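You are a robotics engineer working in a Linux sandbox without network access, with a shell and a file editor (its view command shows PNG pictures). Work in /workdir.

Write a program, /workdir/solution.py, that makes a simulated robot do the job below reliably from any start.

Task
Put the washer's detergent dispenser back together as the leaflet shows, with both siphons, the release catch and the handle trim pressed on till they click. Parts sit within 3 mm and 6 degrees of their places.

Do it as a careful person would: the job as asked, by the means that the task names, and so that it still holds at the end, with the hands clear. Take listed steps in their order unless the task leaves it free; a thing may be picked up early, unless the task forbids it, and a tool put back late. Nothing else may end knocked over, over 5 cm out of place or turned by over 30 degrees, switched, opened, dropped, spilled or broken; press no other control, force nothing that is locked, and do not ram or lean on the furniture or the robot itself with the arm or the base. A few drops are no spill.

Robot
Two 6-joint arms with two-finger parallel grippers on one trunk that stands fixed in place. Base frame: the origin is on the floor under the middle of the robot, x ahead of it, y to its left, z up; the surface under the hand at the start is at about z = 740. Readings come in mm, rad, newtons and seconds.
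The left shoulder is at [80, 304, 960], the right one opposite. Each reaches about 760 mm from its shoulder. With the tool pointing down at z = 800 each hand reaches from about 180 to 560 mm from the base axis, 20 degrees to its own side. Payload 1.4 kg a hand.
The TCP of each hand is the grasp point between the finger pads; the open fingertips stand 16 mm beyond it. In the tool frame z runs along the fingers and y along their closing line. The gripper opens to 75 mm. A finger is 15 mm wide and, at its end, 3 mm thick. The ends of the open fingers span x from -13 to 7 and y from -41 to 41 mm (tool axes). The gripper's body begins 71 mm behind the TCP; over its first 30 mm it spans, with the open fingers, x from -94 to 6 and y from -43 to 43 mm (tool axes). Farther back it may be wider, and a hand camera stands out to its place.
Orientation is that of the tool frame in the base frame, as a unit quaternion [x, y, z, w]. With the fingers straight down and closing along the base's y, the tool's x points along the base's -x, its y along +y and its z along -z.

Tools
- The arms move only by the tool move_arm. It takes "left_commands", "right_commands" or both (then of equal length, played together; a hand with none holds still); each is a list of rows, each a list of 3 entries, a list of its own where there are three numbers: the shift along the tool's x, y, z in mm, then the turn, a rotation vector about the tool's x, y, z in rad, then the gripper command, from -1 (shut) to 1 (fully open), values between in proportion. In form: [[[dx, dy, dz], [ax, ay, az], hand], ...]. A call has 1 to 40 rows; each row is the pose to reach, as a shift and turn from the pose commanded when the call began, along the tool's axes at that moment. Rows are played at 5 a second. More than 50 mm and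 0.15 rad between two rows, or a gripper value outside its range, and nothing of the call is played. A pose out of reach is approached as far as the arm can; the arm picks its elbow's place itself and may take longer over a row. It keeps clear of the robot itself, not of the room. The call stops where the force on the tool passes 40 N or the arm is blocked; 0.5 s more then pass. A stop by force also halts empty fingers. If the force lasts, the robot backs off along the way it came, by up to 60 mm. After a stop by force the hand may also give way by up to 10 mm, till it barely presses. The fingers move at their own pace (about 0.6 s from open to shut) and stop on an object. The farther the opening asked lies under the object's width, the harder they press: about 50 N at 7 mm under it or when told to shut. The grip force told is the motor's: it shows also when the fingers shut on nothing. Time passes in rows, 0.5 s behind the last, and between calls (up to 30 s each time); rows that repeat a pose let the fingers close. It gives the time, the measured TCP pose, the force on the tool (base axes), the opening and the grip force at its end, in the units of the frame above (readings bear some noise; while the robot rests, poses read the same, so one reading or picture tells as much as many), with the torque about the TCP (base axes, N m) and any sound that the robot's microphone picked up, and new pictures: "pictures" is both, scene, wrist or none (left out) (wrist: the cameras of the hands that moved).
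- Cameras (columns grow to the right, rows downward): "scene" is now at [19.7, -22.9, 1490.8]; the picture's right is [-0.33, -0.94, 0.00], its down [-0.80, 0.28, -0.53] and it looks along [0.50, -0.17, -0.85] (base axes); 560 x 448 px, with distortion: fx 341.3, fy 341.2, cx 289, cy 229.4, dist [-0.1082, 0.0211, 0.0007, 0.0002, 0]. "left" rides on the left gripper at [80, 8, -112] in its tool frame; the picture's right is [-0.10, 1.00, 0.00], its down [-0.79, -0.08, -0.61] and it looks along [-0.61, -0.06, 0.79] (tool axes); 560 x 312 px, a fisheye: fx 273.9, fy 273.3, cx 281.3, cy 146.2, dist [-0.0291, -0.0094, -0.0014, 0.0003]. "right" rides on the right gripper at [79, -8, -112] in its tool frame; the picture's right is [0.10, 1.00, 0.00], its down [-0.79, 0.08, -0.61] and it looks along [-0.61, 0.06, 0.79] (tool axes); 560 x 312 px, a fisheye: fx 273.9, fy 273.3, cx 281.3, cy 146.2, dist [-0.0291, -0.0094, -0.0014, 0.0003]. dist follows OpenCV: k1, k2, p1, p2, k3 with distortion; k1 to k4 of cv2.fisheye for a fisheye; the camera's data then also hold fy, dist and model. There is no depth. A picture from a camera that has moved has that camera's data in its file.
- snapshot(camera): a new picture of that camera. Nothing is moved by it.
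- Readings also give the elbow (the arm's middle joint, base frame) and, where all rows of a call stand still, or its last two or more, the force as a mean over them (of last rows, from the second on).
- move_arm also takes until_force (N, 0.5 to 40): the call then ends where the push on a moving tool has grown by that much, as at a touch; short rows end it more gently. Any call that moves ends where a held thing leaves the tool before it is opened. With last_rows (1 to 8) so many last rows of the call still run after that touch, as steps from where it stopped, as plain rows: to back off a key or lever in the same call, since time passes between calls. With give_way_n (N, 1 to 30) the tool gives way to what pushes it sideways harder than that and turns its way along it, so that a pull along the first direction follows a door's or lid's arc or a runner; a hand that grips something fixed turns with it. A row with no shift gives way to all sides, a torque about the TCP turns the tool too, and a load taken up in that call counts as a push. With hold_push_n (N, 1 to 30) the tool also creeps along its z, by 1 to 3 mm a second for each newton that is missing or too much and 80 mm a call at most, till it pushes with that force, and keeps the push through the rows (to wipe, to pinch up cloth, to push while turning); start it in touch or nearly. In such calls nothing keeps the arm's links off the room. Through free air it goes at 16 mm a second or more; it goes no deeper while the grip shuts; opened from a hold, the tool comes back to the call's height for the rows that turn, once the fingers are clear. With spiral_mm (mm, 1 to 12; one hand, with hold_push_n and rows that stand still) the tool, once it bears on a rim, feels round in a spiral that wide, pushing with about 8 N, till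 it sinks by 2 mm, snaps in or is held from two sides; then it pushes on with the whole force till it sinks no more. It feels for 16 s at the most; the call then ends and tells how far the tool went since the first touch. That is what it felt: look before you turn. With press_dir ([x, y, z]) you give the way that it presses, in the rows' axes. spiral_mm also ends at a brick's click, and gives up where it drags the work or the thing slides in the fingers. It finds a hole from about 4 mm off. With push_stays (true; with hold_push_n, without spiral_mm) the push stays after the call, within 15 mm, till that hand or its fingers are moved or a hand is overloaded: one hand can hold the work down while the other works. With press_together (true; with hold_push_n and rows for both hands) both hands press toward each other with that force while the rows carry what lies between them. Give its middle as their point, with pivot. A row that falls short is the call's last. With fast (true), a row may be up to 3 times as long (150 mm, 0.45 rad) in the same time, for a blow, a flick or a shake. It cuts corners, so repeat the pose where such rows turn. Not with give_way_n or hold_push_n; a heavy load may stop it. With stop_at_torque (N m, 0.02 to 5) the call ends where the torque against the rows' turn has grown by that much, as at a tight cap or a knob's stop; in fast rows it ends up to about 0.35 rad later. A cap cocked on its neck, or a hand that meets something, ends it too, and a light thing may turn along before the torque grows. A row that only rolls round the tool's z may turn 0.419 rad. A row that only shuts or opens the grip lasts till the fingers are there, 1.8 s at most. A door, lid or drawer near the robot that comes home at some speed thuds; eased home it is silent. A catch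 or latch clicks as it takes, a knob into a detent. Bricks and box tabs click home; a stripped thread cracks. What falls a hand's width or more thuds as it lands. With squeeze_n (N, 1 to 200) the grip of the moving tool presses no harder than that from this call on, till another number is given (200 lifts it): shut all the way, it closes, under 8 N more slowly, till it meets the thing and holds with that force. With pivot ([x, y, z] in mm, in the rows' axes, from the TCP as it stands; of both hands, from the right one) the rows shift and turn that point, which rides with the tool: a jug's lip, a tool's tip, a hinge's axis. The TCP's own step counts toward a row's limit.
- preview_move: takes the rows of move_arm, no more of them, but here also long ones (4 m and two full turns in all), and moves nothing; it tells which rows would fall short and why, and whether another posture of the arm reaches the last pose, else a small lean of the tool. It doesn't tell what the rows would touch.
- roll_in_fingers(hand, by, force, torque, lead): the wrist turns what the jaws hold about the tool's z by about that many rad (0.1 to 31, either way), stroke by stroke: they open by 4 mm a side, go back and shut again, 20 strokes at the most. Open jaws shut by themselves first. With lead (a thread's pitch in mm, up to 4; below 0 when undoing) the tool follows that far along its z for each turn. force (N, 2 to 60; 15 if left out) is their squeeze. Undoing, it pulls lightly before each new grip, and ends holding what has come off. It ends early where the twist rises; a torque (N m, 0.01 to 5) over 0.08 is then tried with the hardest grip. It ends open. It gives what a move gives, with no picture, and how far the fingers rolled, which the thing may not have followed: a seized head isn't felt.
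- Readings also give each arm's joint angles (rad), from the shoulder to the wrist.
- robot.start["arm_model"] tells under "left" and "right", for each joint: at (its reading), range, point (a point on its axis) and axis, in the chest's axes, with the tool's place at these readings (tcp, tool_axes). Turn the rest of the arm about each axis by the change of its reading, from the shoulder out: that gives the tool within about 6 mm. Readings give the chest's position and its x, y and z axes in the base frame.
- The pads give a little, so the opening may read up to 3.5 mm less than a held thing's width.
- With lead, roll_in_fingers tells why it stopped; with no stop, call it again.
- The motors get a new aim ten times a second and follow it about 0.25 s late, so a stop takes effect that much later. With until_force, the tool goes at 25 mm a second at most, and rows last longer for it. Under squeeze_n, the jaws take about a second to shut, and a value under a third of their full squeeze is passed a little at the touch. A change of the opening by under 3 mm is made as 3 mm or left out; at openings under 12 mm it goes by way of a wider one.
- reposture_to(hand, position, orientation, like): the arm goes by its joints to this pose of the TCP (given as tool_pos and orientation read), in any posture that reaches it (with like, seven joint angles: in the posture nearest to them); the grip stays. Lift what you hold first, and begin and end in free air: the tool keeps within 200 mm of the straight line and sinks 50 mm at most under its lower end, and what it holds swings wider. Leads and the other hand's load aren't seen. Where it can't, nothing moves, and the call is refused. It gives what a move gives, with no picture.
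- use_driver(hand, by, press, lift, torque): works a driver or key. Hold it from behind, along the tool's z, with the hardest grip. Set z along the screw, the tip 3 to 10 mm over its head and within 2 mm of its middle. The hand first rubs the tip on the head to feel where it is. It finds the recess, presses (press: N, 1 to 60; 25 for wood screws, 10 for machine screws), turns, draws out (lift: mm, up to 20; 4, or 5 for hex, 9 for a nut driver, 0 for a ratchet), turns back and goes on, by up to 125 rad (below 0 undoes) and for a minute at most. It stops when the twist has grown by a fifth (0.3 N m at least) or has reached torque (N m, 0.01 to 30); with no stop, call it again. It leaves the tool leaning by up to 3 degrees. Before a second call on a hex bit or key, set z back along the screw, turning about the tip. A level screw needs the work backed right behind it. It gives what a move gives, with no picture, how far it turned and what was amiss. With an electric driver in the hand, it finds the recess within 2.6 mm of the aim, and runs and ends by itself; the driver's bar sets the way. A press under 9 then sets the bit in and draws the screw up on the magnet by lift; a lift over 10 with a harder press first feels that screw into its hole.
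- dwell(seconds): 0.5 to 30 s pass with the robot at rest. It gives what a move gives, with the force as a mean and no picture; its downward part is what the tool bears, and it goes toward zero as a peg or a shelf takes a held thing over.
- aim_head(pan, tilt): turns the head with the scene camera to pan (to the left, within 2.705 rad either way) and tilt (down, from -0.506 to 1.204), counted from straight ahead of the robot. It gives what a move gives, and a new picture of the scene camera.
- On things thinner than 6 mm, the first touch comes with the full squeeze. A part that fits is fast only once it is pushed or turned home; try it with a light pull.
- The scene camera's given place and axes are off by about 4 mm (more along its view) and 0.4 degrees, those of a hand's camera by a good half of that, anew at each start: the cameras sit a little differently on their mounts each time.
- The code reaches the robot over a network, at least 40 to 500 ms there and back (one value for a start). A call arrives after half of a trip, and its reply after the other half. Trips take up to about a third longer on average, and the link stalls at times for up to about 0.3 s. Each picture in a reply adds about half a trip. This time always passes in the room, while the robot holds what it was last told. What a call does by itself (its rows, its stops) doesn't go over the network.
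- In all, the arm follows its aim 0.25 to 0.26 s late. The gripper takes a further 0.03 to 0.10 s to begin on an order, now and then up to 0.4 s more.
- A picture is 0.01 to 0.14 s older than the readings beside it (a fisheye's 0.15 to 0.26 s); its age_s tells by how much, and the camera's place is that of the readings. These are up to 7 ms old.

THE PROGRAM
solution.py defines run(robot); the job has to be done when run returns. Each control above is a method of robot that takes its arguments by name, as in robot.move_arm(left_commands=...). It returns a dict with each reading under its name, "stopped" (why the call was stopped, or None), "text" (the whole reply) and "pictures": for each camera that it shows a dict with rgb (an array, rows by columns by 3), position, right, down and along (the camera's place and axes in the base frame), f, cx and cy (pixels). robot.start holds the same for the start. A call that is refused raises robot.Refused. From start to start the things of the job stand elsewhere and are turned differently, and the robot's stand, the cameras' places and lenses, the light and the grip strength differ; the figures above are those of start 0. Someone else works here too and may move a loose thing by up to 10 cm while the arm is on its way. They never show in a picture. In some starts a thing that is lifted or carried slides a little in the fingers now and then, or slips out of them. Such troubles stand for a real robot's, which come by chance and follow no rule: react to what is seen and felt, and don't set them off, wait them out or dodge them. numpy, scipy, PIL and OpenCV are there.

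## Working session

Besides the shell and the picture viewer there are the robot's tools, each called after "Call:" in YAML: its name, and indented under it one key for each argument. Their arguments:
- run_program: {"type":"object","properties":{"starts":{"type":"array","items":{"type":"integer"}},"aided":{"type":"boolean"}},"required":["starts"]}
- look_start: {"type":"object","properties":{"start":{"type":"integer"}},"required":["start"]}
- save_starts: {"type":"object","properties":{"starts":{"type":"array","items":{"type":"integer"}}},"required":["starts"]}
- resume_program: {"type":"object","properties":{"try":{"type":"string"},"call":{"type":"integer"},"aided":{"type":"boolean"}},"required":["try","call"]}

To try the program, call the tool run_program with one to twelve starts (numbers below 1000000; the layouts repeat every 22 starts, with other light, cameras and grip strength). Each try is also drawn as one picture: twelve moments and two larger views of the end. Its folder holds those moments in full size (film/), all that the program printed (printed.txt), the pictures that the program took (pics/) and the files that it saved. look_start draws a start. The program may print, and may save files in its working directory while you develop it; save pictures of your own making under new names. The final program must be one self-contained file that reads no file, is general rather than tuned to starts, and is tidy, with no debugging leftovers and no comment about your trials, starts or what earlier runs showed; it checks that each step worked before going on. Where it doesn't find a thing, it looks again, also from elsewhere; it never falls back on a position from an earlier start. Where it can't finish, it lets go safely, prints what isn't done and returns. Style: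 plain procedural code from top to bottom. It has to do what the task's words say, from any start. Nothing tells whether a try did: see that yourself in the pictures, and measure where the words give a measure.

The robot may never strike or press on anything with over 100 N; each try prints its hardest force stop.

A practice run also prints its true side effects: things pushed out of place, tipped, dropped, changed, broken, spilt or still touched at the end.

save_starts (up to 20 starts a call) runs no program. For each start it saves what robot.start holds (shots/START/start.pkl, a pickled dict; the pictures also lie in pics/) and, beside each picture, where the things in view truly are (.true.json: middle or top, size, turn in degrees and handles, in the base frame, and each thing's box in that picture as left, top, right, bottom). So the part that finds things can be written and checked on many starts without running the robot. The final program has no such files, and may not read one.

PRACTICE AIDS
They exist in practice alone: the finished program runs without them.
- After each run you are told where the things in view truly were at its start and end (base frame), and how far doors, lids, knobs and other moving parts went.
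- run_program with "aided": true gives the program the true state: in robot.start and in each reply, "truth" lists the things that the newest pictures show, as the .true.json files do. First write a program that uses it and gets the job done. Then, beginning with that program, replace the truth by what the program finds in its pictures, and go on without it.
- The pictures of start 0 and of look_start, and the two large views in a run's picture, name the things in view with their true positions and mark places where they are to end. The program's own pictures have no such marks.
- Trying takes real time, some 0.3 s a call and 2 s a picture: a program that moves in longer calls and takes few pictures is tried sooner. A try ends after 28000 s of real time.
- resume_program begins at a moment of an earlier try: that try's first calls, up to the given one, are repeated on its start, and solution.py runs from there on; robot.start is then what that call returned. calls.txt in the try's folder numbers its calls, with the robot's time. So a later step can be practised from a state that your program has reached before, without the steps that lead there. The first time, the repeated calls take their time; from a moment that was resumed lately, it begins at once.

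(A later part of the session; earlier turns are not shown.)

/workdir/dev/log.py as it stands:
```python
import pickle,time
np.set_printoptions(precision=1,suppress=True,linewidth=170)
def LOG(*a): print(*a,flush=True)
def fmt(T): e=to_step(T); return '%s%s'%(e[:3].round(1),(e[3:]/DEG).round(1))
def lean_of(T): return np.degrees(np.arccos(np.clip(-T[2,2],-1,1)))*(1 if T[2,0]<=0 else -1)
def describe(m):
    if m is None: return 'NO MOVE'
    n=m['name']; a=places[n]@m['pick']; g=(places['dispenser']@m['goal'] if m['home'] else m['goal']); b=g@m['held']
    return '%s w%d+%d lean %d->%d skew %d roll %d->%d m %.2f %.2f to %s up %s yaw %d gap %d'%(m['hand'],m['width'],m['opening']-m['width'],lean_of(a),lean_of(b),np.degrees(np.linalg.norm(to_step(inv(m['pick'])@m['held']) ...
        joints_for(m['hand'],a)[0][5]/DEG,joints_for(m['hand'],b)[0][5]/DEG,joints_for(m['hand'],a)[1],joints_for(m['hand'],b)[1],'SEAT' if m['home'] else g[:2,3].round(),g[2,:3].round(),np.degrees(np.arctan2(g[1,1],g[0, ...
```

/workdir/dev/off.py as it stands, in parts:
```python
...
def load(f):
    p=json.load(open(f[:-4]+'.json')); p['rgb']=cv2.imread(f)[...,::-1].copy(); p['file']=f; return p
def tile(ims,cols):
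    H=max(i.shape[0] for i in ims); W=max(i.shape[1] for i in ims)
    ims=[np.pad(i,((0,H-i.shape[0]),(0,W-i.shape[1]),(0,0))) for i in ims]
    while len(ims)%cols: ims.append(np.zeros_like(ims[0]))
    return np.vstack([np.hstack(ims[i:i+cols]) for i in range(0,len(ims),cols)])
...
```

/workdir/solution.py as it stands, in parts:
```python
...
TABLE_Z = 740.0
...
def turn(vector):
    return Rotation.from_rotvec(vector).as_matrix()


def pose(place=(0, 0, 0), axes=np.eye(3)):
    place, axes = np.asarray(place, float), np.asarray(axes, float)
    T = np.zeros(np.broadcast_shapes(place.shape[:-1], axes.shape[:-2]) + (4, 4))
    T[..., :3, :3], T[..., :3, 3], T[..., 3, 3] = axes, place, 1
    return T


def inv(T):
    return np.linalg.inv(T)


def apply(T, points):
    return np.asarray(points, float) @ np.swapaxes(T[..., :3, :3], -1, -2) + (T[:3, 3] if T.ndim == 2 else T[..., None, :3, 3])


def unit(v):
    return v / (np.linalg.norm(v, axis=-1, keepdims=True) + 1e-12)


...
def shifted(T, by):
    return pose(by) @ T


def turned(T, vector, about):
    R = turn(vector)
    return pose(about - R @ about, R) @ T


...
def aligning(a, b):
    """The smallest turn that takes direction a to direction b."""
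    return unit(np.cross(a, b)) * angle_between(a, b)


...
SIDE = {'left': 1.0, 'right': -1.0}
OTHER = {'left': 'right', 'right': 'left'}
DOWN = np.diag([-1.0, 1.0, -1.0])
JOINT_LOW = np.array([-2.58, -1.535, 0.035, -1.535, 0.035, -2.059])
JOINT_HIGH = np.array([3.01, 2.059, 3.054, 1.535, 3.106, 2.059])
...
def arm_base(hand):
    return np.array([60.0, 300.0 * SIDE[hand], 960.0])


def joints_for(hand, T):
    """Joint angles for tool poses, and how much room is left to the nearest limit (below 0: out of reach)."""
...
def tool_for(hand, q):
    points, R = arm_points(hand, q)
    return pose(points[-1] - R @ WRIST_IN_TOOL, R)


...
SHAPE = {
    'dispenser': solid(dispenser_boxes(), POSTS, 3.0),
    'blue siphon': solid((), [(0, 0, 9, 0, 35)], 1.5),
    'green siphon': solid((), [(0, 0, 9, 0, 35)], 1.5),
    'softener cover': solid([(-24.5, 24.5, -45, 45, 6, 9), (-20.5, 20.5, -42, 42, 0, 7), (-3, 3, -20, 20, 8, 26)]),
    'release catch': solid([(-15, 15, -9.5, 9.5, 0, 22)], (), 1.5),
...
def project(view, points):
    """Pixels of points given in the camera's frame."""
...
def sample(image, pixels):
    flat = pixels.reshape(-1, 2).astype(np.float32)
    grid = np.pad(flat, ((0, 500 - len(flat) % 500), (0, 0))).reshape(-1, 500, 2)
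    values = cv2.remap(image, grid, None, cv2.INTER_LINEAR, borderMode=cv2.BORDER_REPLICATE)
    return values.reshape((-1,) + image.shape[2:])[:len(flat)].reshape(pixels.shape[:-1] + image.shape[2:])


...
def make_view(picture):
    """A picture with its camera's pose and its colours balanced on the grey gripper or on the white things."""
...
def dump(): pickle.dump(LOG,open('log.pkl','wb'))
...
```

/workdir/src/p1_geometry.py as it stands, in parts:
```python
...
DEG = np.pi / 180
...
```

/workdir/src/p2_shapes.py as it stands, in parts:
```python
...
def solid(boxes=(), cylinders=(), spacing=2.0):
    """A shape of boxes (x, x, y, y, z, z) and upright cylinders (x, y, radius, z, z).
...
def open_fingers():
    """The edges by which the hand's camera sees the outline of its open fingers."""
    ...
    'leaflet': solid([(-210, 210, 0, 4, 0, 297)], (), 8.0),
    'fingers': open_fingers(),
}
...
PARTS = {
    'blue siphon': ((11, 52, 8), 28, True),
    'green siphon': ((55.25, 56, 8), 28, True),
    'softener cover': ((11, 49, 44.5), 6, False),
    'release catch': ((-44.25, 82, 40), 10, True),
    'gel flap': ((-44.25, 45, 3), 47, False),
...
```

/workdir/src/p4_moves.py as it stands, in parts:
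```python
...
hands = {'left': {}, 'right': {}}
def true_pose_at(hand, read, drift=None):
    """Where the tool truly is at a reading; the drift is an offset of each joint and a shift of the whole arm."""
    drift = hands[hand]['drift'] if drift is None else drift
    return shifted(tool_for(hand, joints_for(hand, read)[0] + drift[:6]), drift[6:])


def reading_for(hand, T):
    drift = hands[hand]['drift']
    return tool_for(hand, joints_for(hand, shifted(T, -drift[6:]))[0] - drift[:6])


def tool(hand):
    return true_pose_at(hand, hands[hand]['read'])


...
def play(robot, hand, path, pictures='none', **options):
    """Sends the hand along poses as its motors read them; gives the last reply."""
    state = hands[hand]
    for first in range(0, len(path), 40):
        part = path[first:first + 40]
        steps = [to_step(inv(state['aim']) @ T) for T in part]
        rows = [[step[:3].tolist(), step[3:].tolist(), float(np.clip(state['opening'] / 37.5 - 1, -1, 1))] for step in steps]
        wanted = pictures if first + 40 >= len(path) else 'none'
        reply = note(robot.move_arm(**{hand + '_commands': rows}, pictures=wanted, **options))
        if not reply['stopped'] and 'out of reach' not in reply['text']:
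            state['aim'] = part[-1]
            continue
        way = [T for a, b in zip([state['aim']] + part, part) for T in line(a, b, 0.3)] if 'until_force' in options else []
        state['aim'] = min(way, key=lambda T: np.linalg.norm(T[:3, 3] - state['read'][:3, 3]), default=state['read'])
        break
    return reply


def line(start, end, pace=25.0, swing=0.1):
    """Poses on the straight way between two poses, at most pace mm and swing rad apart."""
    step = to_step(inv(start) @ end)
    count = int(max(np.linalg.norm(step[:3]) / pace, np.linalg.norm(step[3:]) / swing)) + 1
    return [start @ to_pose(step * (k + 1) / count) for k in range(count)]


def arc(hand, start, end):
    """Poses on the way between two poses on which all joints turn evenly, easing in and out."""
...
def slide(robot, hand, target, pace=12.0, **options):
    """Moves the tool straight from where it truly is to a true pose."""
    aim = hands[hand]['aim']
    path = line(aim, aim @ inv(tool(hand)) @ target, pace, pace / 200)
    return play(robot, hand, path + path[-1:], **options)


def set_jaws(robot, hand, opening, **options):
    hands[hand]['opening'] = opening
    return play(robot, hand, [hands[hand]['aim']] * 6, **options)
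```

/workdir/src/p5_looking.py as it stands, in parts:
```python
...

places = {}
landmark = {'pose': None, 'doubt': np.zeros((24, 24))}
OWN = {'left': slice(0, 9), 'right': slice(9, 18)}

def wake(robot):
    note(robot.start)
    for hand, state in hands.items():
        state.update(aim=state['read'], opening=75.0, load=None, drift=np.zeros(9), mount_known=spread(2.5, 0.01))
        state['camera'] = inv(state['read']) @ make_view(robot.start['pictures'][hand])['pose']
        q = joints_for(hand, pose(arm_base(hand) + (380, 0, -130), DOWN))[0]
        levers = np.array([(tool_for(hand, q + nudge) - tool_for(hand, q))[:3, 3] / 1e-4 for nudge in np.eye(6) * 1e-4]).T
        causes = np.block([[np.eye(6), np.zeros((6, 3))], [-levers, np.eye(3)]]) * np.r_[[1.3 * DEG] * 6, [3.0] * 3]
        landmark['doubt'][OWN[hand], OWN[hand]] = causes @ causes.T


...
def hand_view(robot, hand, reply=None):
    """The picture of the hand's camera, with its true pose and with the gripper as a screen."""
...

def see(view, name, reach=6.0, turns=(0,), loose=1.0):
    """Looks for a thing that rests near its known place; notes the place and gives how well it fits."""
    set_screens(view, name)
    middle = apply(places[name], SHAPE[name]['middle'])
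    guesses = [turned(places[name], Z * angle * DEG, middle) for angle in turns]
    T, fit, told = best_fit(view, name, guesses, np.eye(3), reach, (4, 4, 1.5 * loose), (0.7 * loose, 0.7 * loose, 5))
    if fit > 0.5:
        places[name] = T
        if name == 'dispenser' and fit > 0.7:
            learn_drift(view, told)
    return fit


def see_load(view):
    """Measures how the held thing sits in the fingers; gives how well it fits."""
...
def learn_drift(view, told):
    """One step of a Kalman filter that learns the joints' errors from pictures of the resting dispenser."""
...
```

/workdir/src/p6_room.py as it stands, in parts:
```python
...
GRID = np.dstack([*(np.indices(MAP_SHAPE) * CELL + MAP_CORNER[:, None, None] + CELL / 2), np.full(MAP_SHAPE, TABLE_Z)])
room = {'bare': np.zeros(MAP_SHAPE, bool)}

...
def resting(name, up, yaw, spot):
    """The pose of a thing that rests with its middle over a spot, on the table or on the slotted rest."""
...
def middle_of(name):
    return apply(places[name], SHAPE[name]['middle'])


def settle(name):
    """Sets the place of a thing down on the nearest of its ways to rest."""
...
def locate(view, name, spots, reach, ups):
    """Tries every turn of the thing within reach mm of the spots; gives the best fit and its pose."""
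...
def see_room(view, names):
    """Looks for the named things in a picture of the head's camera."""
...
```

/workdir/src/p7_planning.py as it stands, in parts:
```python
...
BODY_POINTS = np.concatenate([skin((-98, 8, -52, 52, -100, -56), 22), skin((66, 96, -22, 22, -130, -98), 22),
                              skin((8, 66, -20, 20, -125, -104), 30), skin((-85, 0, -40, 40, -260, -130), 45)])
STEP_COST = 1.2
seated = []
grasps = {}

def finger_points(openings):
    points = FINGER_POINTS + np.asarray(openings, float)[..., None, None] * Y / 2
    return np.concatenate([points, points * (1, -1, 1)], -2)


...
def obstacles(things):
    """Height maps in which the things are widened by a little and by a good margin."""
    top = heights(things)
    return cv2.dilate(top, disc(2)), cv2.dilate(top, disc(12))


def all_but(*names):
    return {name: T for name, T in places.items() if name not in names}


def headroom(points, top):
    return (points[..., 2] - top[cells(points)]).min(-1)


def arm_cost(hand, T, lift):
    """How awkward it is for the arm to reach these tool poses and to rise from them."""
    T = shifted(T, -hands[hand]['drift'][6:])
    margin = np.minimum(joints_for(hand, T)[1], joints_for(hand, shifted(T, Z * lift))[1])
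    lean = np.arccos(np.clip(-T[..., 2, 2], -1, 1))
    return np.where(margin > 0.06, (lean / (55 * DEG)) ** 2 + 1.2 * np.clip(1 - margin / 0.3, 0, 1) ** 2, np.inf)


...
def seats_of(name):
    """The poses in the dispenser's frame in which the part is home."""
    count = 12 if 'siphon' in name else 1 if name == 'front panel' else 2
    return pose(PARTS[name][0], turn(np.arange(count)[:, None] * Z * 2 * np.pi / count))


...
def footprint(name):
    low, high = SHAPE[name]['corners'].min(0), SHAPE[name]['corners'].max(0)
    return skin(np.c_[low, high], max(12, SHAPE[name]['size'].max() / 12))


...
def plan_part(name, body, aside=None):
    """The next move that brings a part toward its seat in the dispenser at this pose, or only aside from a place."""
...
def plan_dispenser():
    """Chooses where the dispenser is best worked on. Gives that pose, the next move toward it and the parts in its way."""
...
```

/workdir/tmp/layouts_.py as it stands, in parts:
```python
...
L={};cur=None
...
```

```bash
cd /workdir; cat > tmp/p1.py <<'E'
exec(open('/workdir/dev/off.py').read())
from layouts_ import L
TN={'dispenser':'detergent dispenser','rest':'slotted rest'}
for h in hands: hands[h]['drift']=np.zeros(9)
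def setup(k):
    P,R=pickle.load(open('tmp/room%d.pkl'%k,'rb')); places.clear(); places.update(P); room.update(R); seated.clear()
    for n in ['rest','dispenser']+list(PARTS):
        t=L[k].get(TN.get(n,n))
        if t and 'siph' not in n: places[n]=resting(n,Z,t[2]*DEG,t[0])
        elif t: places[n]=resting(n,X,(t[2]+90)*DEG,t[0])
def simulate():
    n=0
    for _ in range(8):
        move,blk=plan_dispenser()
        if move is None: break
        if blk: move=plan_part(blk[0],move['goal'],{'dispenser2':move['goal']}) if False else plan_part(blk[0],move['goal'],{'site':move['goal']})
        if move is None: return 'STUCK'
        places[move['name']]=move['goal']; n+=1
    for name in PARTS:
        for _ in range(5):
            m=plan_part(name,places['dispenser'])
            if m is None: break
            n+=1; places[name]=places['dispenser']@m['goal'] if m['home'] else m['goal']
            if m['home']: break
        if m is None or not m['home']: n+=100
        seated.append(name)
    return n
if __name__=='__main__':
  for k in map(int,sys.argv[1:]):
    setup(k); t=time.time(); print('== layout',k); print('moves',simulate(),'%.0fs'%(time.time()-t))
E
python - <<'E'
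s=open('/workdir/src/p2_shapes.py').read()
s=s.replace("""    'fingers': open_fingers(),""","""    'site': solid([(-100, 100, -115, 100, 0, 2)], (), 50.0),
    'fingers': open_fingers(),""")
open('/workdir/src/p2_shapes.py','w').write(s)
E
timeout 550 python tmp/p1.py 2 3 2>&1 | cut -c1-170
```

```text
== layout 2
work pose: stay 16.9 move 16.8 there 13.9 ['blue siphon']
right w4+24 lean 0->0 skew 0 roll 7->97 m 0.67 0.35 to [ 280. -200.] up [0. 0. 1.] yaw -90 gap 24
plan blue siphon 5.1 right w18+24 lean 0->0 skew 0 roll -77->-8 m 0.71 0.58 to [349.  60.] up [1. 0. 0.] yaw 149 gap 24
work pose: stay 16.7 move 14.8 there 13.4 []
right w4+24 lean 0->0 skew 0 roll 7->97 m 0.67 0.35 to [ 280. -200.] up [0. 0. 1.] yaw -90 gap 24
work pose: stay 13.4 move 14.8 there 13.4 []
plan blue siphon 5.1 left w18+24 lean 0->0 skew 0 roll 97->-29 m 0.36 0.98 to [400. 306.] up [1. 0. 0.] yaw 59 gap 24
plan blue siphon 3.9 left w18+24 lean 49->-39 skew 0 roll -36->42 m 0.33 0.44 to [295.  90.] up [0. 0. 1.] yaw 120 gap 24
plan blue siphon 0.6 right w18+24 lean 0->0 skew 0 roll -56->91 m 0.56 0.46 to SEAT up [0. 0. 1.] yaw -90 gap 9
plan green siphon 5.1 right w18+23 lean 49->-39 skew 15 roll 44->49 m 0.41 0.61 to [ 295. -495.] up [0. 0. 1.] yaw -30 gap 24
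plan green siphon 0.7 right w18+24 lean 0->0 skew 0 roll -91->-61 m 0.46 0.38 to SEAT up [ 0. -0.  1.] yaw 0 gap 5
plan softener cover 0.1 right w6+24 lean 0->0 skew 0 roll -18->-65 m 0.90 0.59 to SEAT up [0. 0. 1.] yaw -90 gap 9
plan release catch 0.6 right w19+24 lean 0->0 skew 0 roll -33->3 m 0.73 0.88 to SEAT up [0. 0. 1.] yaw -90 gap 9
plan gel flap 0.8 right w4+24 lean 19->19 skew 0 roll -56->11 m 0.37 0.57 to SEAT up [0. 0. 1.] yaw -90 gap 9
plan bleach baffle 0.0 right w4+24 lean 0->0 skew 0 roll -61->22 m 0.42 0.57 to SEAT up [0. 0. 1.] yaw -90 gap 9
plan front panel 3.8 left w16+24 lean 50->50 skew 0 roll -43->97 m 0.12 0.36 to [391. 222.] up [0. 0. 1.] yaw 149 gap 24
plan front panel 0.1 left w16+24 lean 0->0 skew 0 roll -99->56 m 0.33 0.48 to SEAT up [0. 0. 1.] yaw -90 gap 9
plan handle trim 0.5 right w16+24 lean 0->0 skew 0 roll 46->37 m 0.80 0.79 to SEAT up [0. 0. 1.] yaw -90 gap 9
moves 14 48s
== layout 3
work pose: stay 155.9 move 20.4 there 16.7 ['blue siphon']
right w4+24 lean 30->30 skew 0 roll 22->-42 m 0.25 0.85 to [310.   0.] up [0. 0. 1.] yaw 90 gap 24
plan blue siphon 4.2 left w18+24 lean 49->-39 skew 0 roll -35->-79 m 0.91 0.67 to [340. 270.] up [0. 0. 1.] yaw -30 gap 24
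work pose: stay 155.9 move 16.2 there 14.0 []
right w4+24 lean 30->30 skew 0 roll 22->-42 m 0.25 0.85 to [310.   0.] up [0. 0. 1.] yaw 90 gap 24
work pose: stay 13.2 move 14.6 there 13.2 []
plan blue siphon 1.0 left w18+24 lean 0->0 skew 0 roll 58->-41 m 0.85 0.81 to SEAT up [ 0. -0.  1.] yaw 180 gap 9
plan green siphon 6.1 right w18+24 lean 20->20 skew 0 roll 56->-25 m 1.05 0.36 to [295. 162.] up [1. 0. 0.] yaw 0 gap 24
plan green siphon 4.5 left w18+24 lean 49->-39 skew 0 roll -90->-56 m 0.48 0.69 to [340. 450.] up [0. 0. 1.] yaw 30 gap 24
plan green siphon 1.3 left w18+24 lean 0->0 skew 0 roll 83->-46 m 0.59 0.74 to SEAT up [ 0. -0.  1.] yaw 180 gap 5
plan softener cover 0.1 right w6+24 lean 0->0 skew 0 roll 67->-33 m 0.50 0.48 to SEAT up [0. 0. 1.] yaw 90 gap 9
plan release catch 1.1 right w19+24 lean 0->0 skew 0 roll 25->56 m 0.90 0.55 to SEAT up [0. 0. 1.] yaw 90 gap 9
plan gel flap 0.0 left w4+24 lean 0->0 skew 0 roll -90->45 m 0.47 0.81 to SEAT up [0. 0. 1.] yaw 90 gap 9
plan bleach baffle 0.0 left w4+24 lean 0->0 skew 0 roll -77->39 m 0.62 0.57 to SEAT up [0. 0. 1.] yaw 90 gap 9
plan front panel 0.6 left w16+24 lean 10->10 skew 0 roll 64->58 m 0.34 0.59 to SEAT up [0. 0. 1.] yaw 90 gap 9
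plan handle trim 6.3 right w16+25 lean 41->40 skew 26 roll 47->-60 m 0.11 0.80 to [ 385. -450.] up [0. 0. 1.] yaw 120 gap 24
plan handle trim 0.6 right w16+24 lean 0->0 skew 0 roll -49->33 m 0.90 0.75 to SEAT up [0. 0. 1.] yaw 90 gap 9
moves 13 57s
```

```bash
cd /workdir; cat > src/p8_skills.py <<'E'
# ---------------------------------------------------------------- getting about

def bulk_of(hand):
    """Points all round the hand and what it holds, in the tool's frame."""
    state = hands[hand]
    load = [apply(state['load'][1], footprint(state['load'][0]))] if state['load'] else []
    return np.concatenate([finger_points(max(state['opening'], state['width'])), BODY_POINTS] + load)


def raised(hand, T, lift):
    """A pose about that much higher, drawn in and leaned as far as the arm needs."""
    if lift <= 0:
        return T
    q = joints_for(hand, shifted(T, Z * lift))[0]
    q += max(0, 0.6 - q[2]) * np.array([0, -0.5, 1, -0.5, 0, 0])
    return tool_for(hand, np.clip(q, JOINT_LOW + 0.08, JOINT_HIGH - 0.08))


def route(hand, start, end):
    """The lowest way between two poses that clears everything, and by how much it does."""
    points, load = bulk_of(hand), hands[hand]['load']
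    top, best = obstacles(all_but(*(load[:1] if load else ()), *(seated if load and load[0] == 'dispenser' else ())))[1], (-np.inf, [])
    for level in (35, 65, 95, 125, 160, 200):
        first, last = (raised(hand, T, TABLE_Z + level - apply(true_pose_at(hand, T), points)[:, 2].min()) for T in (start, end))
        across = arc(hand, first, last)
        clear = headroom(apply(np.array([true_pose_at(hand, T) for T in across]), points), top).min()
        if clear > best[0]:
            best = clear, (arc(hand, start, first) if first is not start else []) + across + (arc(hand, last, end) if last is not end else [])
        if clear > 25:
            break
    return best


def park_pose(hand):
    return pose((190, 440 * SIDE[hand], 1000), DOWN)


def go_to(robot, hand, end, pictures='none'):
    start = hands[hand]['aim']
    clear, path = route(hand, start, end)
    if clear < 15:
        for swing in (0, -0.5, 0.5):
            via = turned(pose(arm_base(hand) + (270, 0, 0), DOWN), Z * swing, arm_base(hand))
            there, back = route(hand, start, via), route(hand, via, end)
            if min(there[0], back[0]) > clear + 5:
                clear, path = min(there[0], back[0]), there[1] + back[1]
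        LOG('tight route', clear)  # DEV
    return play(robot, hand, path + [end] * 2, pictures)


def park(robot, hand):
    if np.linalg.norm((hands[hand]['aim'] - park_pose(hand))[:3, 3]) > 15:
        go_to(robot, hand, park_pose(hand))


def travel(robot, hand, target):
    """Takes the tool to a true pose in free air, with the other arm out of the way; gives the view from there."""
    park(robot, OTHER[hand])
    return hand_view(robot, hand, go_to(robot, hand, shifted(reading_for(hand, target), Z * 4), 'wrist'))


def step_to(robot, hand, target, pace=10.0, **options):
    return hand_view(robot, hand, slide(robot, hand, target, pace, pictures='wrist', **options))


def come_again(robot, hand, target, back=12.0):
    """Backs off and comes down on a true pose always the same way, so that the joints' friction cancels out."""
    aim = hands[hand]['aim']
    end = aim @ inv(tool(hand)) @ target
    top = shifted(end, Z * back + 3 * unit(np.cross(Z, end[:3, 3] - arm_base(hand))))
    halfway = shifted(end, Z * back / 2)
    path = line(aim, top, 10) + [top] + line(top, halfway, 4) + line(halfway, end, 4) + [end]
    return hand_view(robot, hand, play(robot, hand, path, 'wrist'))


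# ---------------------------------------------------------------- looking closely

def viewpoints(hand, name, distance):
    """Tool poses from which the hand's camera has a thing in sight, with their lines of sight and a cost."""
    camera, target = hands[hand]['camera'], middle_of(name)
    ray = camera[:3, :3] @ (0, -np.sin(12 * DEG), np.cos(12 * DEG))
    swing = turn(Z * np.arctan2(*(target - arm_base(hand))[1::-1]))
    R = np.array([swing @ turn(-Y * lean * DEG) @ turn(X * side * DEG) @ DOWN @ turn(Z * roll * DEG)
                  for lean in (-15, 0, 15, 30, 45) for side in (-20, 0, 20) for roll in (-90, -45, 0, 45, 90)])
    far = np.repeat(distance + np.array([0, 40, 90, 150, 230]), len(R))
    R = np.tile(R, (5, 1, 1))
    sight = R @ ray
    T = pose(target - sight * far[:, None] - R @ camera[:3, 3], R)
    clear = headroom(apply(T, np.concatenate([finger_points(75), BODY_POINTS])), obstacles(places)[1]) > 28
    hidden = headroom(target - sight[:, None] * np.arange(10, 160, 4)[:, None], obstacles(all_but(name))[0]) < 5
    cost = arm_cost(hand, T, 0) + far / 150 + 2 * hidden + 1.5 * (1 + sight[:, 2])
    usable = clear & np.isfinite(cost)
    return T[usable], sight[usable], cost[usable]


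def calibrate(robot, hand):
    """Looks at the dispenser from several postures to learn the errors of the arm's joints."""
    state, visited = hands[hand], []
    state['opening'] = 75.0
    while state['looks'] < 4 and len(visited) < 7:
        poses, _, cost = viewpoints(hand, 'dispenser', 220)
        if not len(poses):
            break
        joints = joints_for(hand, poses)[0]
        novelty = np.min([np.linalg.norm((joints - q) * (2, 2, 1, 1, 1.5, 0.7), axis=1) for q in visited], 0) if visited else 0
        k = np.argmin(cost - 1.5 * np.minimum(novelty, 1.3))
        visited.append(joints[k])
        rough = state['looks'] == 0
        fit = see(travel(robot, hand, poses[k]), 'dispenser', 30 if rough else 12, (-4, 0, 4), 4 if rough else 1.5)
        LOG('calib', hand, '%.2f' % fit, places['dispenser'][:3, 3], state['drift'][:6] / DEG, state['drift'][6:])  # DEV
        state['looks'] += fit > 0.7
    settle('dispenser')


def mouth_shows(view, name):
    """Whether the end of a siphon that faces the camera is the hollow one; gives that and the end's height in the siphon."""
    T = inv(view['pose']) @ places[name]
    end = 35.0 * (inv(T)[2, 3] > 17.5)
    angles = np.arange(16) * np.pi / 8
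    light = view['colour'].sum(2)
    core, rim = (np.median(sample(light, project(view, apply(T, [(r * np.cos(a), r * np.sin(a), end) for a in angles for r in radii]))))
                 for radii in ((0.5, 1.5, 2.5), (6.8, 7.3)))
    LOG('mouth', name, end, '%.2f' % (core / rim))  # DEV
    return core < 0.8 * rim, end


def inspect(robot, name):
    """Has a close look at how a loose part lies; gives whether it was there."""
    hand = min(hands, key=lambda hand: np.linalg.norm(middle_of(name) - arm_base(hand)))
    calibrate(robot, hand)
    poses, sight, cost = viewpoints(hand, name, 210 if name == 'front panel' else 150)
    along = np.abs(sight @ places[name][:3, 2 if 'siphon' in name else 1])
    if 'siphon' in name or 'flap' in name or 'baffle' in name:
        cost += 6 * np.clip(0.6 - along, 0, 1)
    hands[hand]['opening'] = 75.0
    for _ in range(min(2, len(poses))):
        k = cost.argmin()
        cost += 2 * (sight @ sight[k] > 0.85)
        view = travel(robot, hand, poses[k])
        fit, T = locate(view, name, [middle_of(name)], 25, [places[name][2, :3]])
        if fit < 0.7:
            fit, T = max((fit, T), locate(view, name, [middle_of(name)], 40, RESTS[name]), key=lambda found: found[0])
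        LOG('inspect', name, hand, '%.2f' % fit, apply(T, SHAPE[name]['middle']), T[2, :3])  # DEV
        if fit < 0.55:
            continue
        places[name] = T
        SHOW(view, 'inspect')  # DEV
        if 'siphon' in name:
            hollow, end = mouth_shows(view, name)
            if hollow != (end == 0):
                places[name] = T @ pose((0, 0, 35), turn(X * np.pi))
        settle(name)
        for other in all_but(name, 'leaflet', 'dispenser', *seated):
            if np.linalg.norm(middle_of(other) - middle_of(name)) < 60 + SHAPE[other]['size'].max() / 2:
                see(view, other, 14, (-5, 0, 5), 2, 0.7)
                settle(other)
        return True
    return False


def survey(robot, names):
    """Looks over the table with the head's camera, turning it till the named things are found."""
    for hand in hands:
        park(robot, hand)
    for pan in (0, 0.45, -0.45):
        view = make_view(robot.aim_head(pan=pan, tilt=0.98)['pictures']['scene'])
        see_room(view, names)
        SHOW(view, 'survey')  # DEV
        names = [name for name in names if name not in places]
        if not names:
            break


# ---------------------------------------------------------------- handling

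def holds_on(hand):
    return hands[hand]['load'] is not None and hands[hand]['width'] > 1.0


def pick(robot, move):
    """Takes a thing up as planned, steering by the hand's camera; gives whether it is in the hand."""
    hand, name = move['hand'], move['name']
    state = hands[hand]
    calibrate(robot, hand)
    state['opening'] = move['opening']
    view = travel(robot, hand, shifted(places[name] @ move['pick'], Z * 45))
    for k, above in enumerate((18, 0, 0, 0, 0)):
        fit = see(view, name, 14 if k == 0 else 4, (-6, 0, 6) if k == 0 else (0,), 2.5 if k == 0 else 1)
        target = places[name] @ move['pick']
        LOG('  pick %.2f' % fit, fmt(inv(tool(hand)) @ target))  # DEV
        SHOW(view, 'pick')  # DEV
        if fit < (0.5 if k < 2 else 0.3):
            slide(robot, hand, shifted(tool(hand), Z * 40))
            return False
        off = (target - tool(hand))[:3, 3]
        if k == 4 or (k > 1 and np.linalg.norm(off[:2]) < 1.8 and abs(off[2]) < 0.9):
            break
        view = step_to(robot, hand, shifted(target, Z * above)) if k < 2 else come_again(robot, hand, target, 6)
    point = apply(inv(tool(hand)) @ places[name], move['point']) * (1, 0, 1)
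    axes = turn(aligning((inv(tool(hand)) @ places[name] @ move['held'])[:3, 1], Y)) @ (inv(tool(hand)) @ places[name])[:3, :3]
    set_jaws(robot, hand, 0)
    state['load'] = name, pose(point - axes @ move['point'], axes)
    LOG('  shut', state['width'], fmt(state['load'][1] @ move['held']))  # DEV
    if name == 'dispenser':
        landmark['pose'] = None
    if abs(state['width'] - move['width']) < 4.5 and holds_on(hand):
        view = step_to(robot, hand, shifted(tool(hand), Z * 40))
        if holds_on(hand):
            fit = see_load(view)
            LOG('  lifted %.2f' % fit, state['width'], fmt(state['load'][1] @ move['held']))  # DEV
            SHOW(view, 'lifted')  # DEV
            return True
    let_go(robot, hand, move['opening'] - state['width'])
    return False


def let_go(robot, hand, gap):
    """Opens the fingers by a gap and draws the hand straight up; gives the view from there."""
    state = hands[hand]
    set_jaws(robot, hand, min(state['width'] + gap + 1.5, 75))
    state['load'] = None
    return step_to(robot, hand, shifted(tool(hand), Z * 45))


def put_down(robot, move):
    """Stands the held thing on the table at the planned pose."""
    hand, name, goal = move['hand'], move['name'], move['goal']
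    state = hands[hand]
    view = travel(robot, hand, shifted(goal, Z * 30) @ inv(state['load'][1]))
    if not holds_on(hand):
        return False
    fit = see_load(view)
    LOG('  over spot %.2f' % fit, state['width'], fmt(state['load'][1] @ move['held']))  # DEV
    SHOW(view, 'over')  # DEV
    slide(robot, hand, shifted(goal, Z * 10) @ inv(state['load'][1]))
    for _ in range(3):
        before = tool(hand)
        slide(robot, hand, shifted(goal, -Z * 7) @ inv(state['load'][1]) if _ == 0 else shifted(before, -Z * 5), 4)
        LOG('  down', fmt(inv(goal) @ tool(hand) @ state['load'][1]))  # DEV
        if (tool(hand) @ state['load'][1])[2, 3] > goal[2, 3] - 4.5 - 3 * _:
            break
    places[name] = tool(hand) @ state['load'][1]
    view = let_go(robot, hand, move['gap'])
    fit = see(view, name, 8, (0,), 2)
    LOG('  put %.2f' % fit, fmt(inv(goal) @ places[name]))  # DEV
    SHOW(view, 'put')  # DEV
    settle(name)
    return fit > 0.5


def insert(robot, move):
    """Brings the held part home in the dispenser; gives whether it sits there."""
    hand, name, seat = move['hand'], move['name'], move['goal']
    state, (_, entry, clicks) = hands[hand], PARTS[name]

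    def tool_at(height):
        return places['dispenser'] @ shifted(seat, Z * height) @ inv(state['load'][1])

    def look(view, reach):
        places[name] = tool(hand) @ state['load'][1]
        fits = see(view, 'dispenser', reach), see_load(view)
        LOG('  ins %.2f %.2f' % fits, fmt(inv(seat) @ inv(places['dispenser']) @ places[name]), 'hand', fmt(state['load'][1] @ move['held']))  # DEV
        SHOW(view, 'ins')  # DEV
        return (inv(places['dispenser']) @ places[name])[:3, 3] - seat[:3, 3]

    look(travel(robot, hand, tool_at(entry + 25)), 12)
    view = step_to(robot, hand, tool_at(entry + 5))
    for _ in range(6):
        off = look(view, 3)
        if not holds_on(hand):
            return False
        if np.linalg.norm(off[:2]) < 0.6 and abs(off[2] - entry - 5) < 2.5:
            break
        view = come_again(robot, hand, tool_at(entry + 5))
    landmark['pose'] = None
    off = look(step_to(robot, hand, shifted(tool(hand), -places['dispenser'][:3, 2] * (off[2] + 8)), 3, until_force=9), 3)
    for _ in range(3 * clicks):
        reply = slide(robot, hand, shifted(tool(hand), -Z * 30), 3, pictures='wrist', until_force=9)
        off = look(hand_view(robot, hand, reply), 3)
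        if 'click' in reply['text']:
            break
    state['aim'] = shifted(state['read'], Z * 2) if np.linalg.norm((state['aim'] - state['read'])[:3, 3]) > 14 else state['aim']
    view = let_go(robot, hand, move['gap'])
    fits = see(view, 'dispenser', 4), see(view, name, 4)
    LOG('  released %.2f %.2f' % fits, fmt(inv(places['dispenser']) @ places[name]))  # DEV
    SHOW(view, 'released')  # DEV
    seated[name] = seat
    return True
E
cat > src/p9_run.py <<'E'
# ---------------------------------------------------------------- the job

THINGS = ['leaflet', 'dispenser', 'front panel', 'rest', 'gel flap', 'bleach baffle', 'softener cover', 'release catch',
          'blue siphon', 'green siphon', 'handle trim']


def carry_out(robot, move):
    return pick(robot, move) and (insert if move['home'] else put_down)(robot, move)


def run(robot):
    wake(robot)
    survey(robot, THINGS)
    for _ in range(8):
        move, in_way = plan_dispenser()
        if move is None:
            break
        if in_way:
            inspect(robot, in_way[0])
            move = plan_part(in_way[0], move['goal'], {'site': move['goal']})
        carry_out(robot, move)
    for name in PARTS:
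        for _ in range(5):
            if not inspect(robot, name):
                survey(robot, [name])
                continue
            move = plan_part(name, places['dispenser'])
            if move is None:
                break
            carry_out(robot, move)
            if name in seated:
                break
    for hand in hands:
        park(robot, hand)
E
python - <<'E'
s=open('/workdir/src/p5_looking.py').read()
s=s.replace("places = {}\n","places = {}\nseated = {}\n")
s=s.replace("load=None, drift","load=None, looks=0, drift")
s=s.replace("def see(view, name, reach=6.0, turns=(0,), loose=1.0):","def see(view, name, reach=6.0, turns=(0,), loose=1.0, enough=0.5):")
s=s.replace("""    if fit > 0.5:
        places[name] = T
        if name == 'dispenser' and fit > 0.7:
            learn_drift(view, told)
""","""    if fit > enough:
        places[name] = T
        if name == 'dispenser' and fit > 0.7:
            learn_drift(view, told)
        if name == 'dispenser':
            places.update({part: places[name] @ seat for part, seat in seated.items()})
""")
open('/workdir/src/p5_looking.py','w').write(s)
s=open('/workdir/src/p7_planning.py').read()
s=s.replace("seated = []\n","")
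open('/workdir/src/p7_planning.py','w').write(s)
s=open('/workdir/src/p4_moves.py').read()
s=s.replace("""        if not reply['stopped'] and 'out of reach'""","""        SAID(hand, reply)  # DEV
        if not reply['stopped'] and 'out of reach'""")
open('/workdir/src/p4_moves.py','w').write(s)
s=open('/workdir/tmp/p1.py').read()
s=s.replace("seated.append(name)","seated[name]=seats_of(name)[0]")
open('/workdir/tmp/p1.py','w').write(s)
E
cat >> dev/log.py <<'E'
SHOTS=[]
def SAID(hand,r):
    keep=[l for l in r['text'].split('\n') if l and not l.startswith(('left_','right_','chest','head pan','time:','left joints','right joints','Picture','picture'))]
    t=' | '.join(keep).replace('the force on the tool changed by as much as was asked; the commanded pose now lies on the row\'s line, as far along as the tool got','touch')
    if r['stopped'] or 'click' in t or 'thud' in t or 'reach' in t or 'sound' in t: print('   >>',t[:260],np.array(r[hand+'_force']),'t=%.0f'%r['time'],flush=True)
    SHOTS.append(r.get('truth')) if False else None
    if r.get('truth'): TRUTH[:]=r['truth']
TRUTH=[]
def SHOW(view,tag):
    d={k:v for k,v in view.items() if k not in('maps','log','colour','screens','gripper')}
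    d.update(tag=tag,places={k:v.copy() for k,v in places.items()},truth=list(TRUTH),hands={h:dict(s) for h,s in hands.items()},seated=dict(seated))
    with open('views.pkl','ab') as f: pickle.dump(d,f)
    SHOTS.append(tag); print('      #%d'%(len([s for s in SHOTS if s])-1),end=' ')
E
cat > dev/build.sh <<'E'
#!/bin/bash
# dev build (with logging); "final" strips the DEV lines
cd /workdir
if [ "$1" = final ]; then cat src/p*.py | grep -v '# DEV$' > solution.py; else cat src/p*.py dev/log.py "$@" > solution.py; fi
python -c "import ast;ast.parse(open('solution.py').read())"; python -m pyflakes solution.py 2>/dev/null | head; wc -l solution.py
E
for f in src/p*.py; do python - "$f" <<'E'
import sys; f=sys.argv[1]; s=open(f).read().rstrip('\n')+('\n' if 'p9' in f else '\n\n\n'); open(f,'w').write(s)
E
done; dev/build.sh
```

```text
1416 solution.py
```

Call:
run_program:
  starts: [2]
  aided: true

```text
start 2: the program crashed; ended at 0 s after 0 calls; force stops 0; side effects: none; picture: runs/017_start2/film.png
truly, at the start (base frame, mm): detergent dispenser middle [430.0, -264.0, 767.0], turned -92.0 degrees; gel flap middle [455.0, 29.0, 779.0], turned -84.0 degrees; bleach baffle middle [466.0, -71.0, 779.0], turned -84.0 degrees; softener cover middle [380.0, -391.0, 753.0], turned 95.0 degrees; front panel middle [656.0, 53.0, 776.0], turned -70.0 degrees; blue siphon middle [375.0, -112.0, 749.0], turned 23.0 degrees; green siphon middle [610.0, -553.0, 749.0], turned -177.0 degrees; release catch middle [429.0, -456.0, 751.0], turned -166.0 degrees; handle trim middle [381.0, -530.0, 747.0], turned 93.0 degrees; drying mat middle [574.0, -283.0, 741.0], turned -93.0 degrees
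truly, at the end (base frame, mm): detergent dispenser middle [430.0, -264.0, 767.0], turned -92.0 degrees; gel flap middle [455.0, 29.0, 779.0], turned -84.0 degrees; bleach baffle middle [466.0, -71.0, 779.0], turned -84.0 degrees; softener cover middle [380.0, -391.0, 753.0], turned 95.0 degrees; front panel middle [656.0, 53.0, 776.0], turned -70.0 degrees; blue siphon middle [375.0, -112.0, 749.0], turned 23.0 degrees; green siphon middle [610.0, -553.0, 749.0], turned -177.0 degrees; release catch middle [429.0, -456.0, 751.0], turned -166.0 degrees; handle trim middle [381.0, -530.0, 747.0], turned 93.0 degrees; drying mat middle [574.0, -283.0, 741.0], turned -93.0 degrees
Traceback (most recent call last):
  File "solution.py", line 1372, in run
    survey(robot, THINGS)
    ~~~~~~^^^^^^^^^^^^^^^
  File "solution.py", line 1233, in survey
    park(robot, hand)
    ~~~~^^^^^^^^^^^^^
  File "solution.py", line 1122, in park
    go_to(robot, hand, park_pose(hand))
    ~~~~~^^^^^^^^^^^^^^^^^^^^^^^^^^^^^^
  File "solution.py", line 1109, in go_to
    clear, path = route(hand, start, end)
                  ~~~~~^^^^^^^^^^^^^^^^^^
  File "solution.py", line 1091, in route
    top, best = obstacles(all_but(*(load[:1] if load else ()), *(seated if load and load[0] == 'dispenser' else ())))[1], (-np.inf, [])
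                ~~~~~~~~~^^^^^^^^^^^^^^^^^^^^^^^^^^^^^^^^^^^^^^^^^^^^^^^^^^^^^^^^^^^^^^^^^^^^^^^^^^^^^^^^^^^^^^^^^^^^
  File "solution.py", line 863, in obstacles
    top = heights(things)
  File "solution.py", line 734, in heights
    top = (room['floor'] if floor is None else floor).copy()
           ~~~~^^^^^^^^^
KeyError: 'floor'
```

```bash
cd /workdir; sed -i "s/^room = {'bare': np.zeros(MAP_SHAPE, bool)}/room = {'bare': np.zeros(MAP_SHAPE, bool), 'floor': np.full(MAP_SHAPE, TABLE_Z + 160, np.float32)}/" src/p6_room.py; dev/build.sh
```

```text
1416 solution.py
```

Call:
run_program:
  starts: [2]
  aided: true

```text
start 2: the program ran to its end; ended at 920 s after 260 calls; force stops 0; side effects: none; picture: runs/018_start2/film.png
truly, at the start (base frame, mm): detergent dispenser middle [430.0, -264.0, 767.0], turned -92.0 degrees; gel flap middle [455.0, 29.0, 779.0], turned -84.0 degrees; bleach baffle middle [466.0, -71.0, 779.0], turned -84.0 degrees; softener cover middle [380.0, -391.0, 753.0], turned 95.0 degrees; front panel middle [656.0, 53.0, 776.0], turned -70.0 degrees; blue siphon middle [375.0, -112.0, 749.0], turned 23.0 degrees; green siphon middle [610.0, -553.0, 749.0], turned -177.0 degrees; release catch middle [429.0, -456.0, 751.0], turned -166.0 degrees; handle trim middle [381.0, -530.0, 747.0], turned 93.0 degrees; drying mat middle [574.0, -283.0, 741.0], turned -93.0 degrees
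truly, at the end (base frame, mm): detergent dispenser middle [309.0, -204.0, 765.0], turned -179.0 degrees; gel flap middle [354.0, -248.0, 776.0], turned -179.0 degrees; bleach baffle middle [253.0, -218.0, 794.0], turned -179.0 degrees; softener cover middle [298.0, -253.0, 797.0], turned 1.0 degrees; front panel middle [306.0, -107.0, 778.0], turned -179.0 degrees; green siphon middle [254.0, -204.0, 753.0], turned 178.0 degrees; release catch middle [348.0, -288.0, 801.0], turned 180.0 degrees; handle trim middle [306.0, -101.0, 816.0], turned -179.0 degrees
-0.1] hand [-0.8 -0.4 -5.2][-0.2 -4.1  0.4]
      #152   ins 0.95 0.98 [-0.9 -0.5 29.1][ 0.4  0.3 -0.5] hand [-0.9 -0.4 -5.3][-0.2 -4.1  0.4]
      #153   ins 0.96 0.98 [-2.  -0.4 30.8][-0.1 -0.  -0.2] hand [-0.9 -0.4 -5.3][-0.2 -4.1  0.5]
      #154   ins 0.94 0.98 [-1.2 -0.8 30.6][-0.2  0.2 -0. ] hand [-0.8 -0.4 -5.3][-0.2 -4.1  0.4]
      #155   ins 0.97 0.87 [-0.9 -0.3 26.4][ 0.  -0.  -0.3] hand [-0.8 -0.4 -5.4][-0.3 -4.1  0.5]
      #156   ins 0.96 0.87 [-0.2 -0.3 28.2][-0.1 -0.1 -0.3] hand [-0.8 -0.4 -5.5][-0.3 -4.1  0.5]
      #157    >> stopped in row 13 (right hand): touch [1.7 1.1 1.8] t=853
  ins 0.97 0.91 [-1.2  0.2 10.1][-0.  -0.2 -0.4] hand [-0.8 -0.4 -5.5][-0.3 -4.1  0.5]
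      #158   released 0.94 0.80 [   1.5 -103.8   10.2][-0.2 -0.1 -0. ]
      #159 inspect handle trim right 0.86 [ 381.4 -533.3  745.4] [-0. -0.  1.]
      #160 plan handle trim 0.6 right w16+24 lean 0->0 skew 0 roll 45->33 m 0.79 0.76 to SEAT up [-0. -0.  1.] yaw 90 gap 9
  pick 0.97 [ 0.2  0.  55.9][ 0.3 -0.2  0.6]
      #161   pick 0.99 [ 1.4 -0.5 16.8][ 0.1 -0.4 -0.2]
      #162   pick 0.94 [ 1.9 -1.3  1.3][ 0.3 -0.8 -0.4]
      #163   pick 0.93 [ 1.  -0.9  1.5][ 0.1 -0.1 -0. ]
      #164   pick 0.93 [-0.1  0.2  1.6][ 0.1 -0.1  0. ]
      #165   shut 15.0 [-0.1 -0.   1.6][-0.  -0.1 -0. ]
  lifted 0.90 15.0 [-0.2  0.5  1.6][ 0.2 -0.2  0.2]
      #166   ins 0.98 0.61 [ 1.  -1.3 37.6][-0.6 -0.4 -0.4] hand [-0.5  0.4  1.6][ 0.2 -0.2  0.2]
      #167   ins 0.93 0.57 [ 0.7  1.2 12.2][-0.2 -0.1  0. ] hand [-0.5  0.4  1.7][ 0.2 -0.1  0.1]
      #168   ins 0.96 0.57 [-1.2  0.3 13.5][0.  0.1 0.4] hand [-0.5  0.4  1.7][ 0.2 -0.1  0.2]
      #169   ins 0.95 0.59 [-0.   0.7 12.7][ 0.1 -0.   0.2] hand [-0.6  0.4  1.7][ 0.2 -0.1  0.2]
      #170   ins 0.97 0.56 [-0.   0.4 13.3][ 0.   0.  -0.1] hand [-0.6  0.5  1.8][ 0.2 -0.   0.1]
      #171   ins 0.97 0.56 [1.5 0.8 0.2][ 0.1 -0.1 -0.1] hand [-0.6  0.5  1.8][ 0.2 -0.   0.2]
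      #172    >> stopped in row 5 (right hand): touch [0.3 0.2 1.9] t=906
  ins 0.92 0.51 [ 0.7 -0.7  0.8][-0.2  0.4 -0.7] hand [-0.6  0.5  1.7][ 0.2 -0.   0.1]
      #173    >> stopped in row 5 (right hand): touch [0.1 0.1 1.7] t=908
  ins 0.98 0.54 [ 0.7 -0.8  1.6][-0.3  0.7 -0.7] hand [-0.6  0.5  1.7][ 0.2 -0.   0.1]
      #174    >> stopped in row 6 (right hand): touch [-0.3 -0.2  1.2] t=910
  ins 0.96 0.55 [ 0.7 -0.7  2.5][-0.4  0.6 -0.7] hand [-0.5  0.5  1.7][ 0.2 -0.   0.1]
      #175   released 0.95 0.55 [  -3.1 -103.3   68.2][ -0.9  -0.4 179.6]
      #176
```

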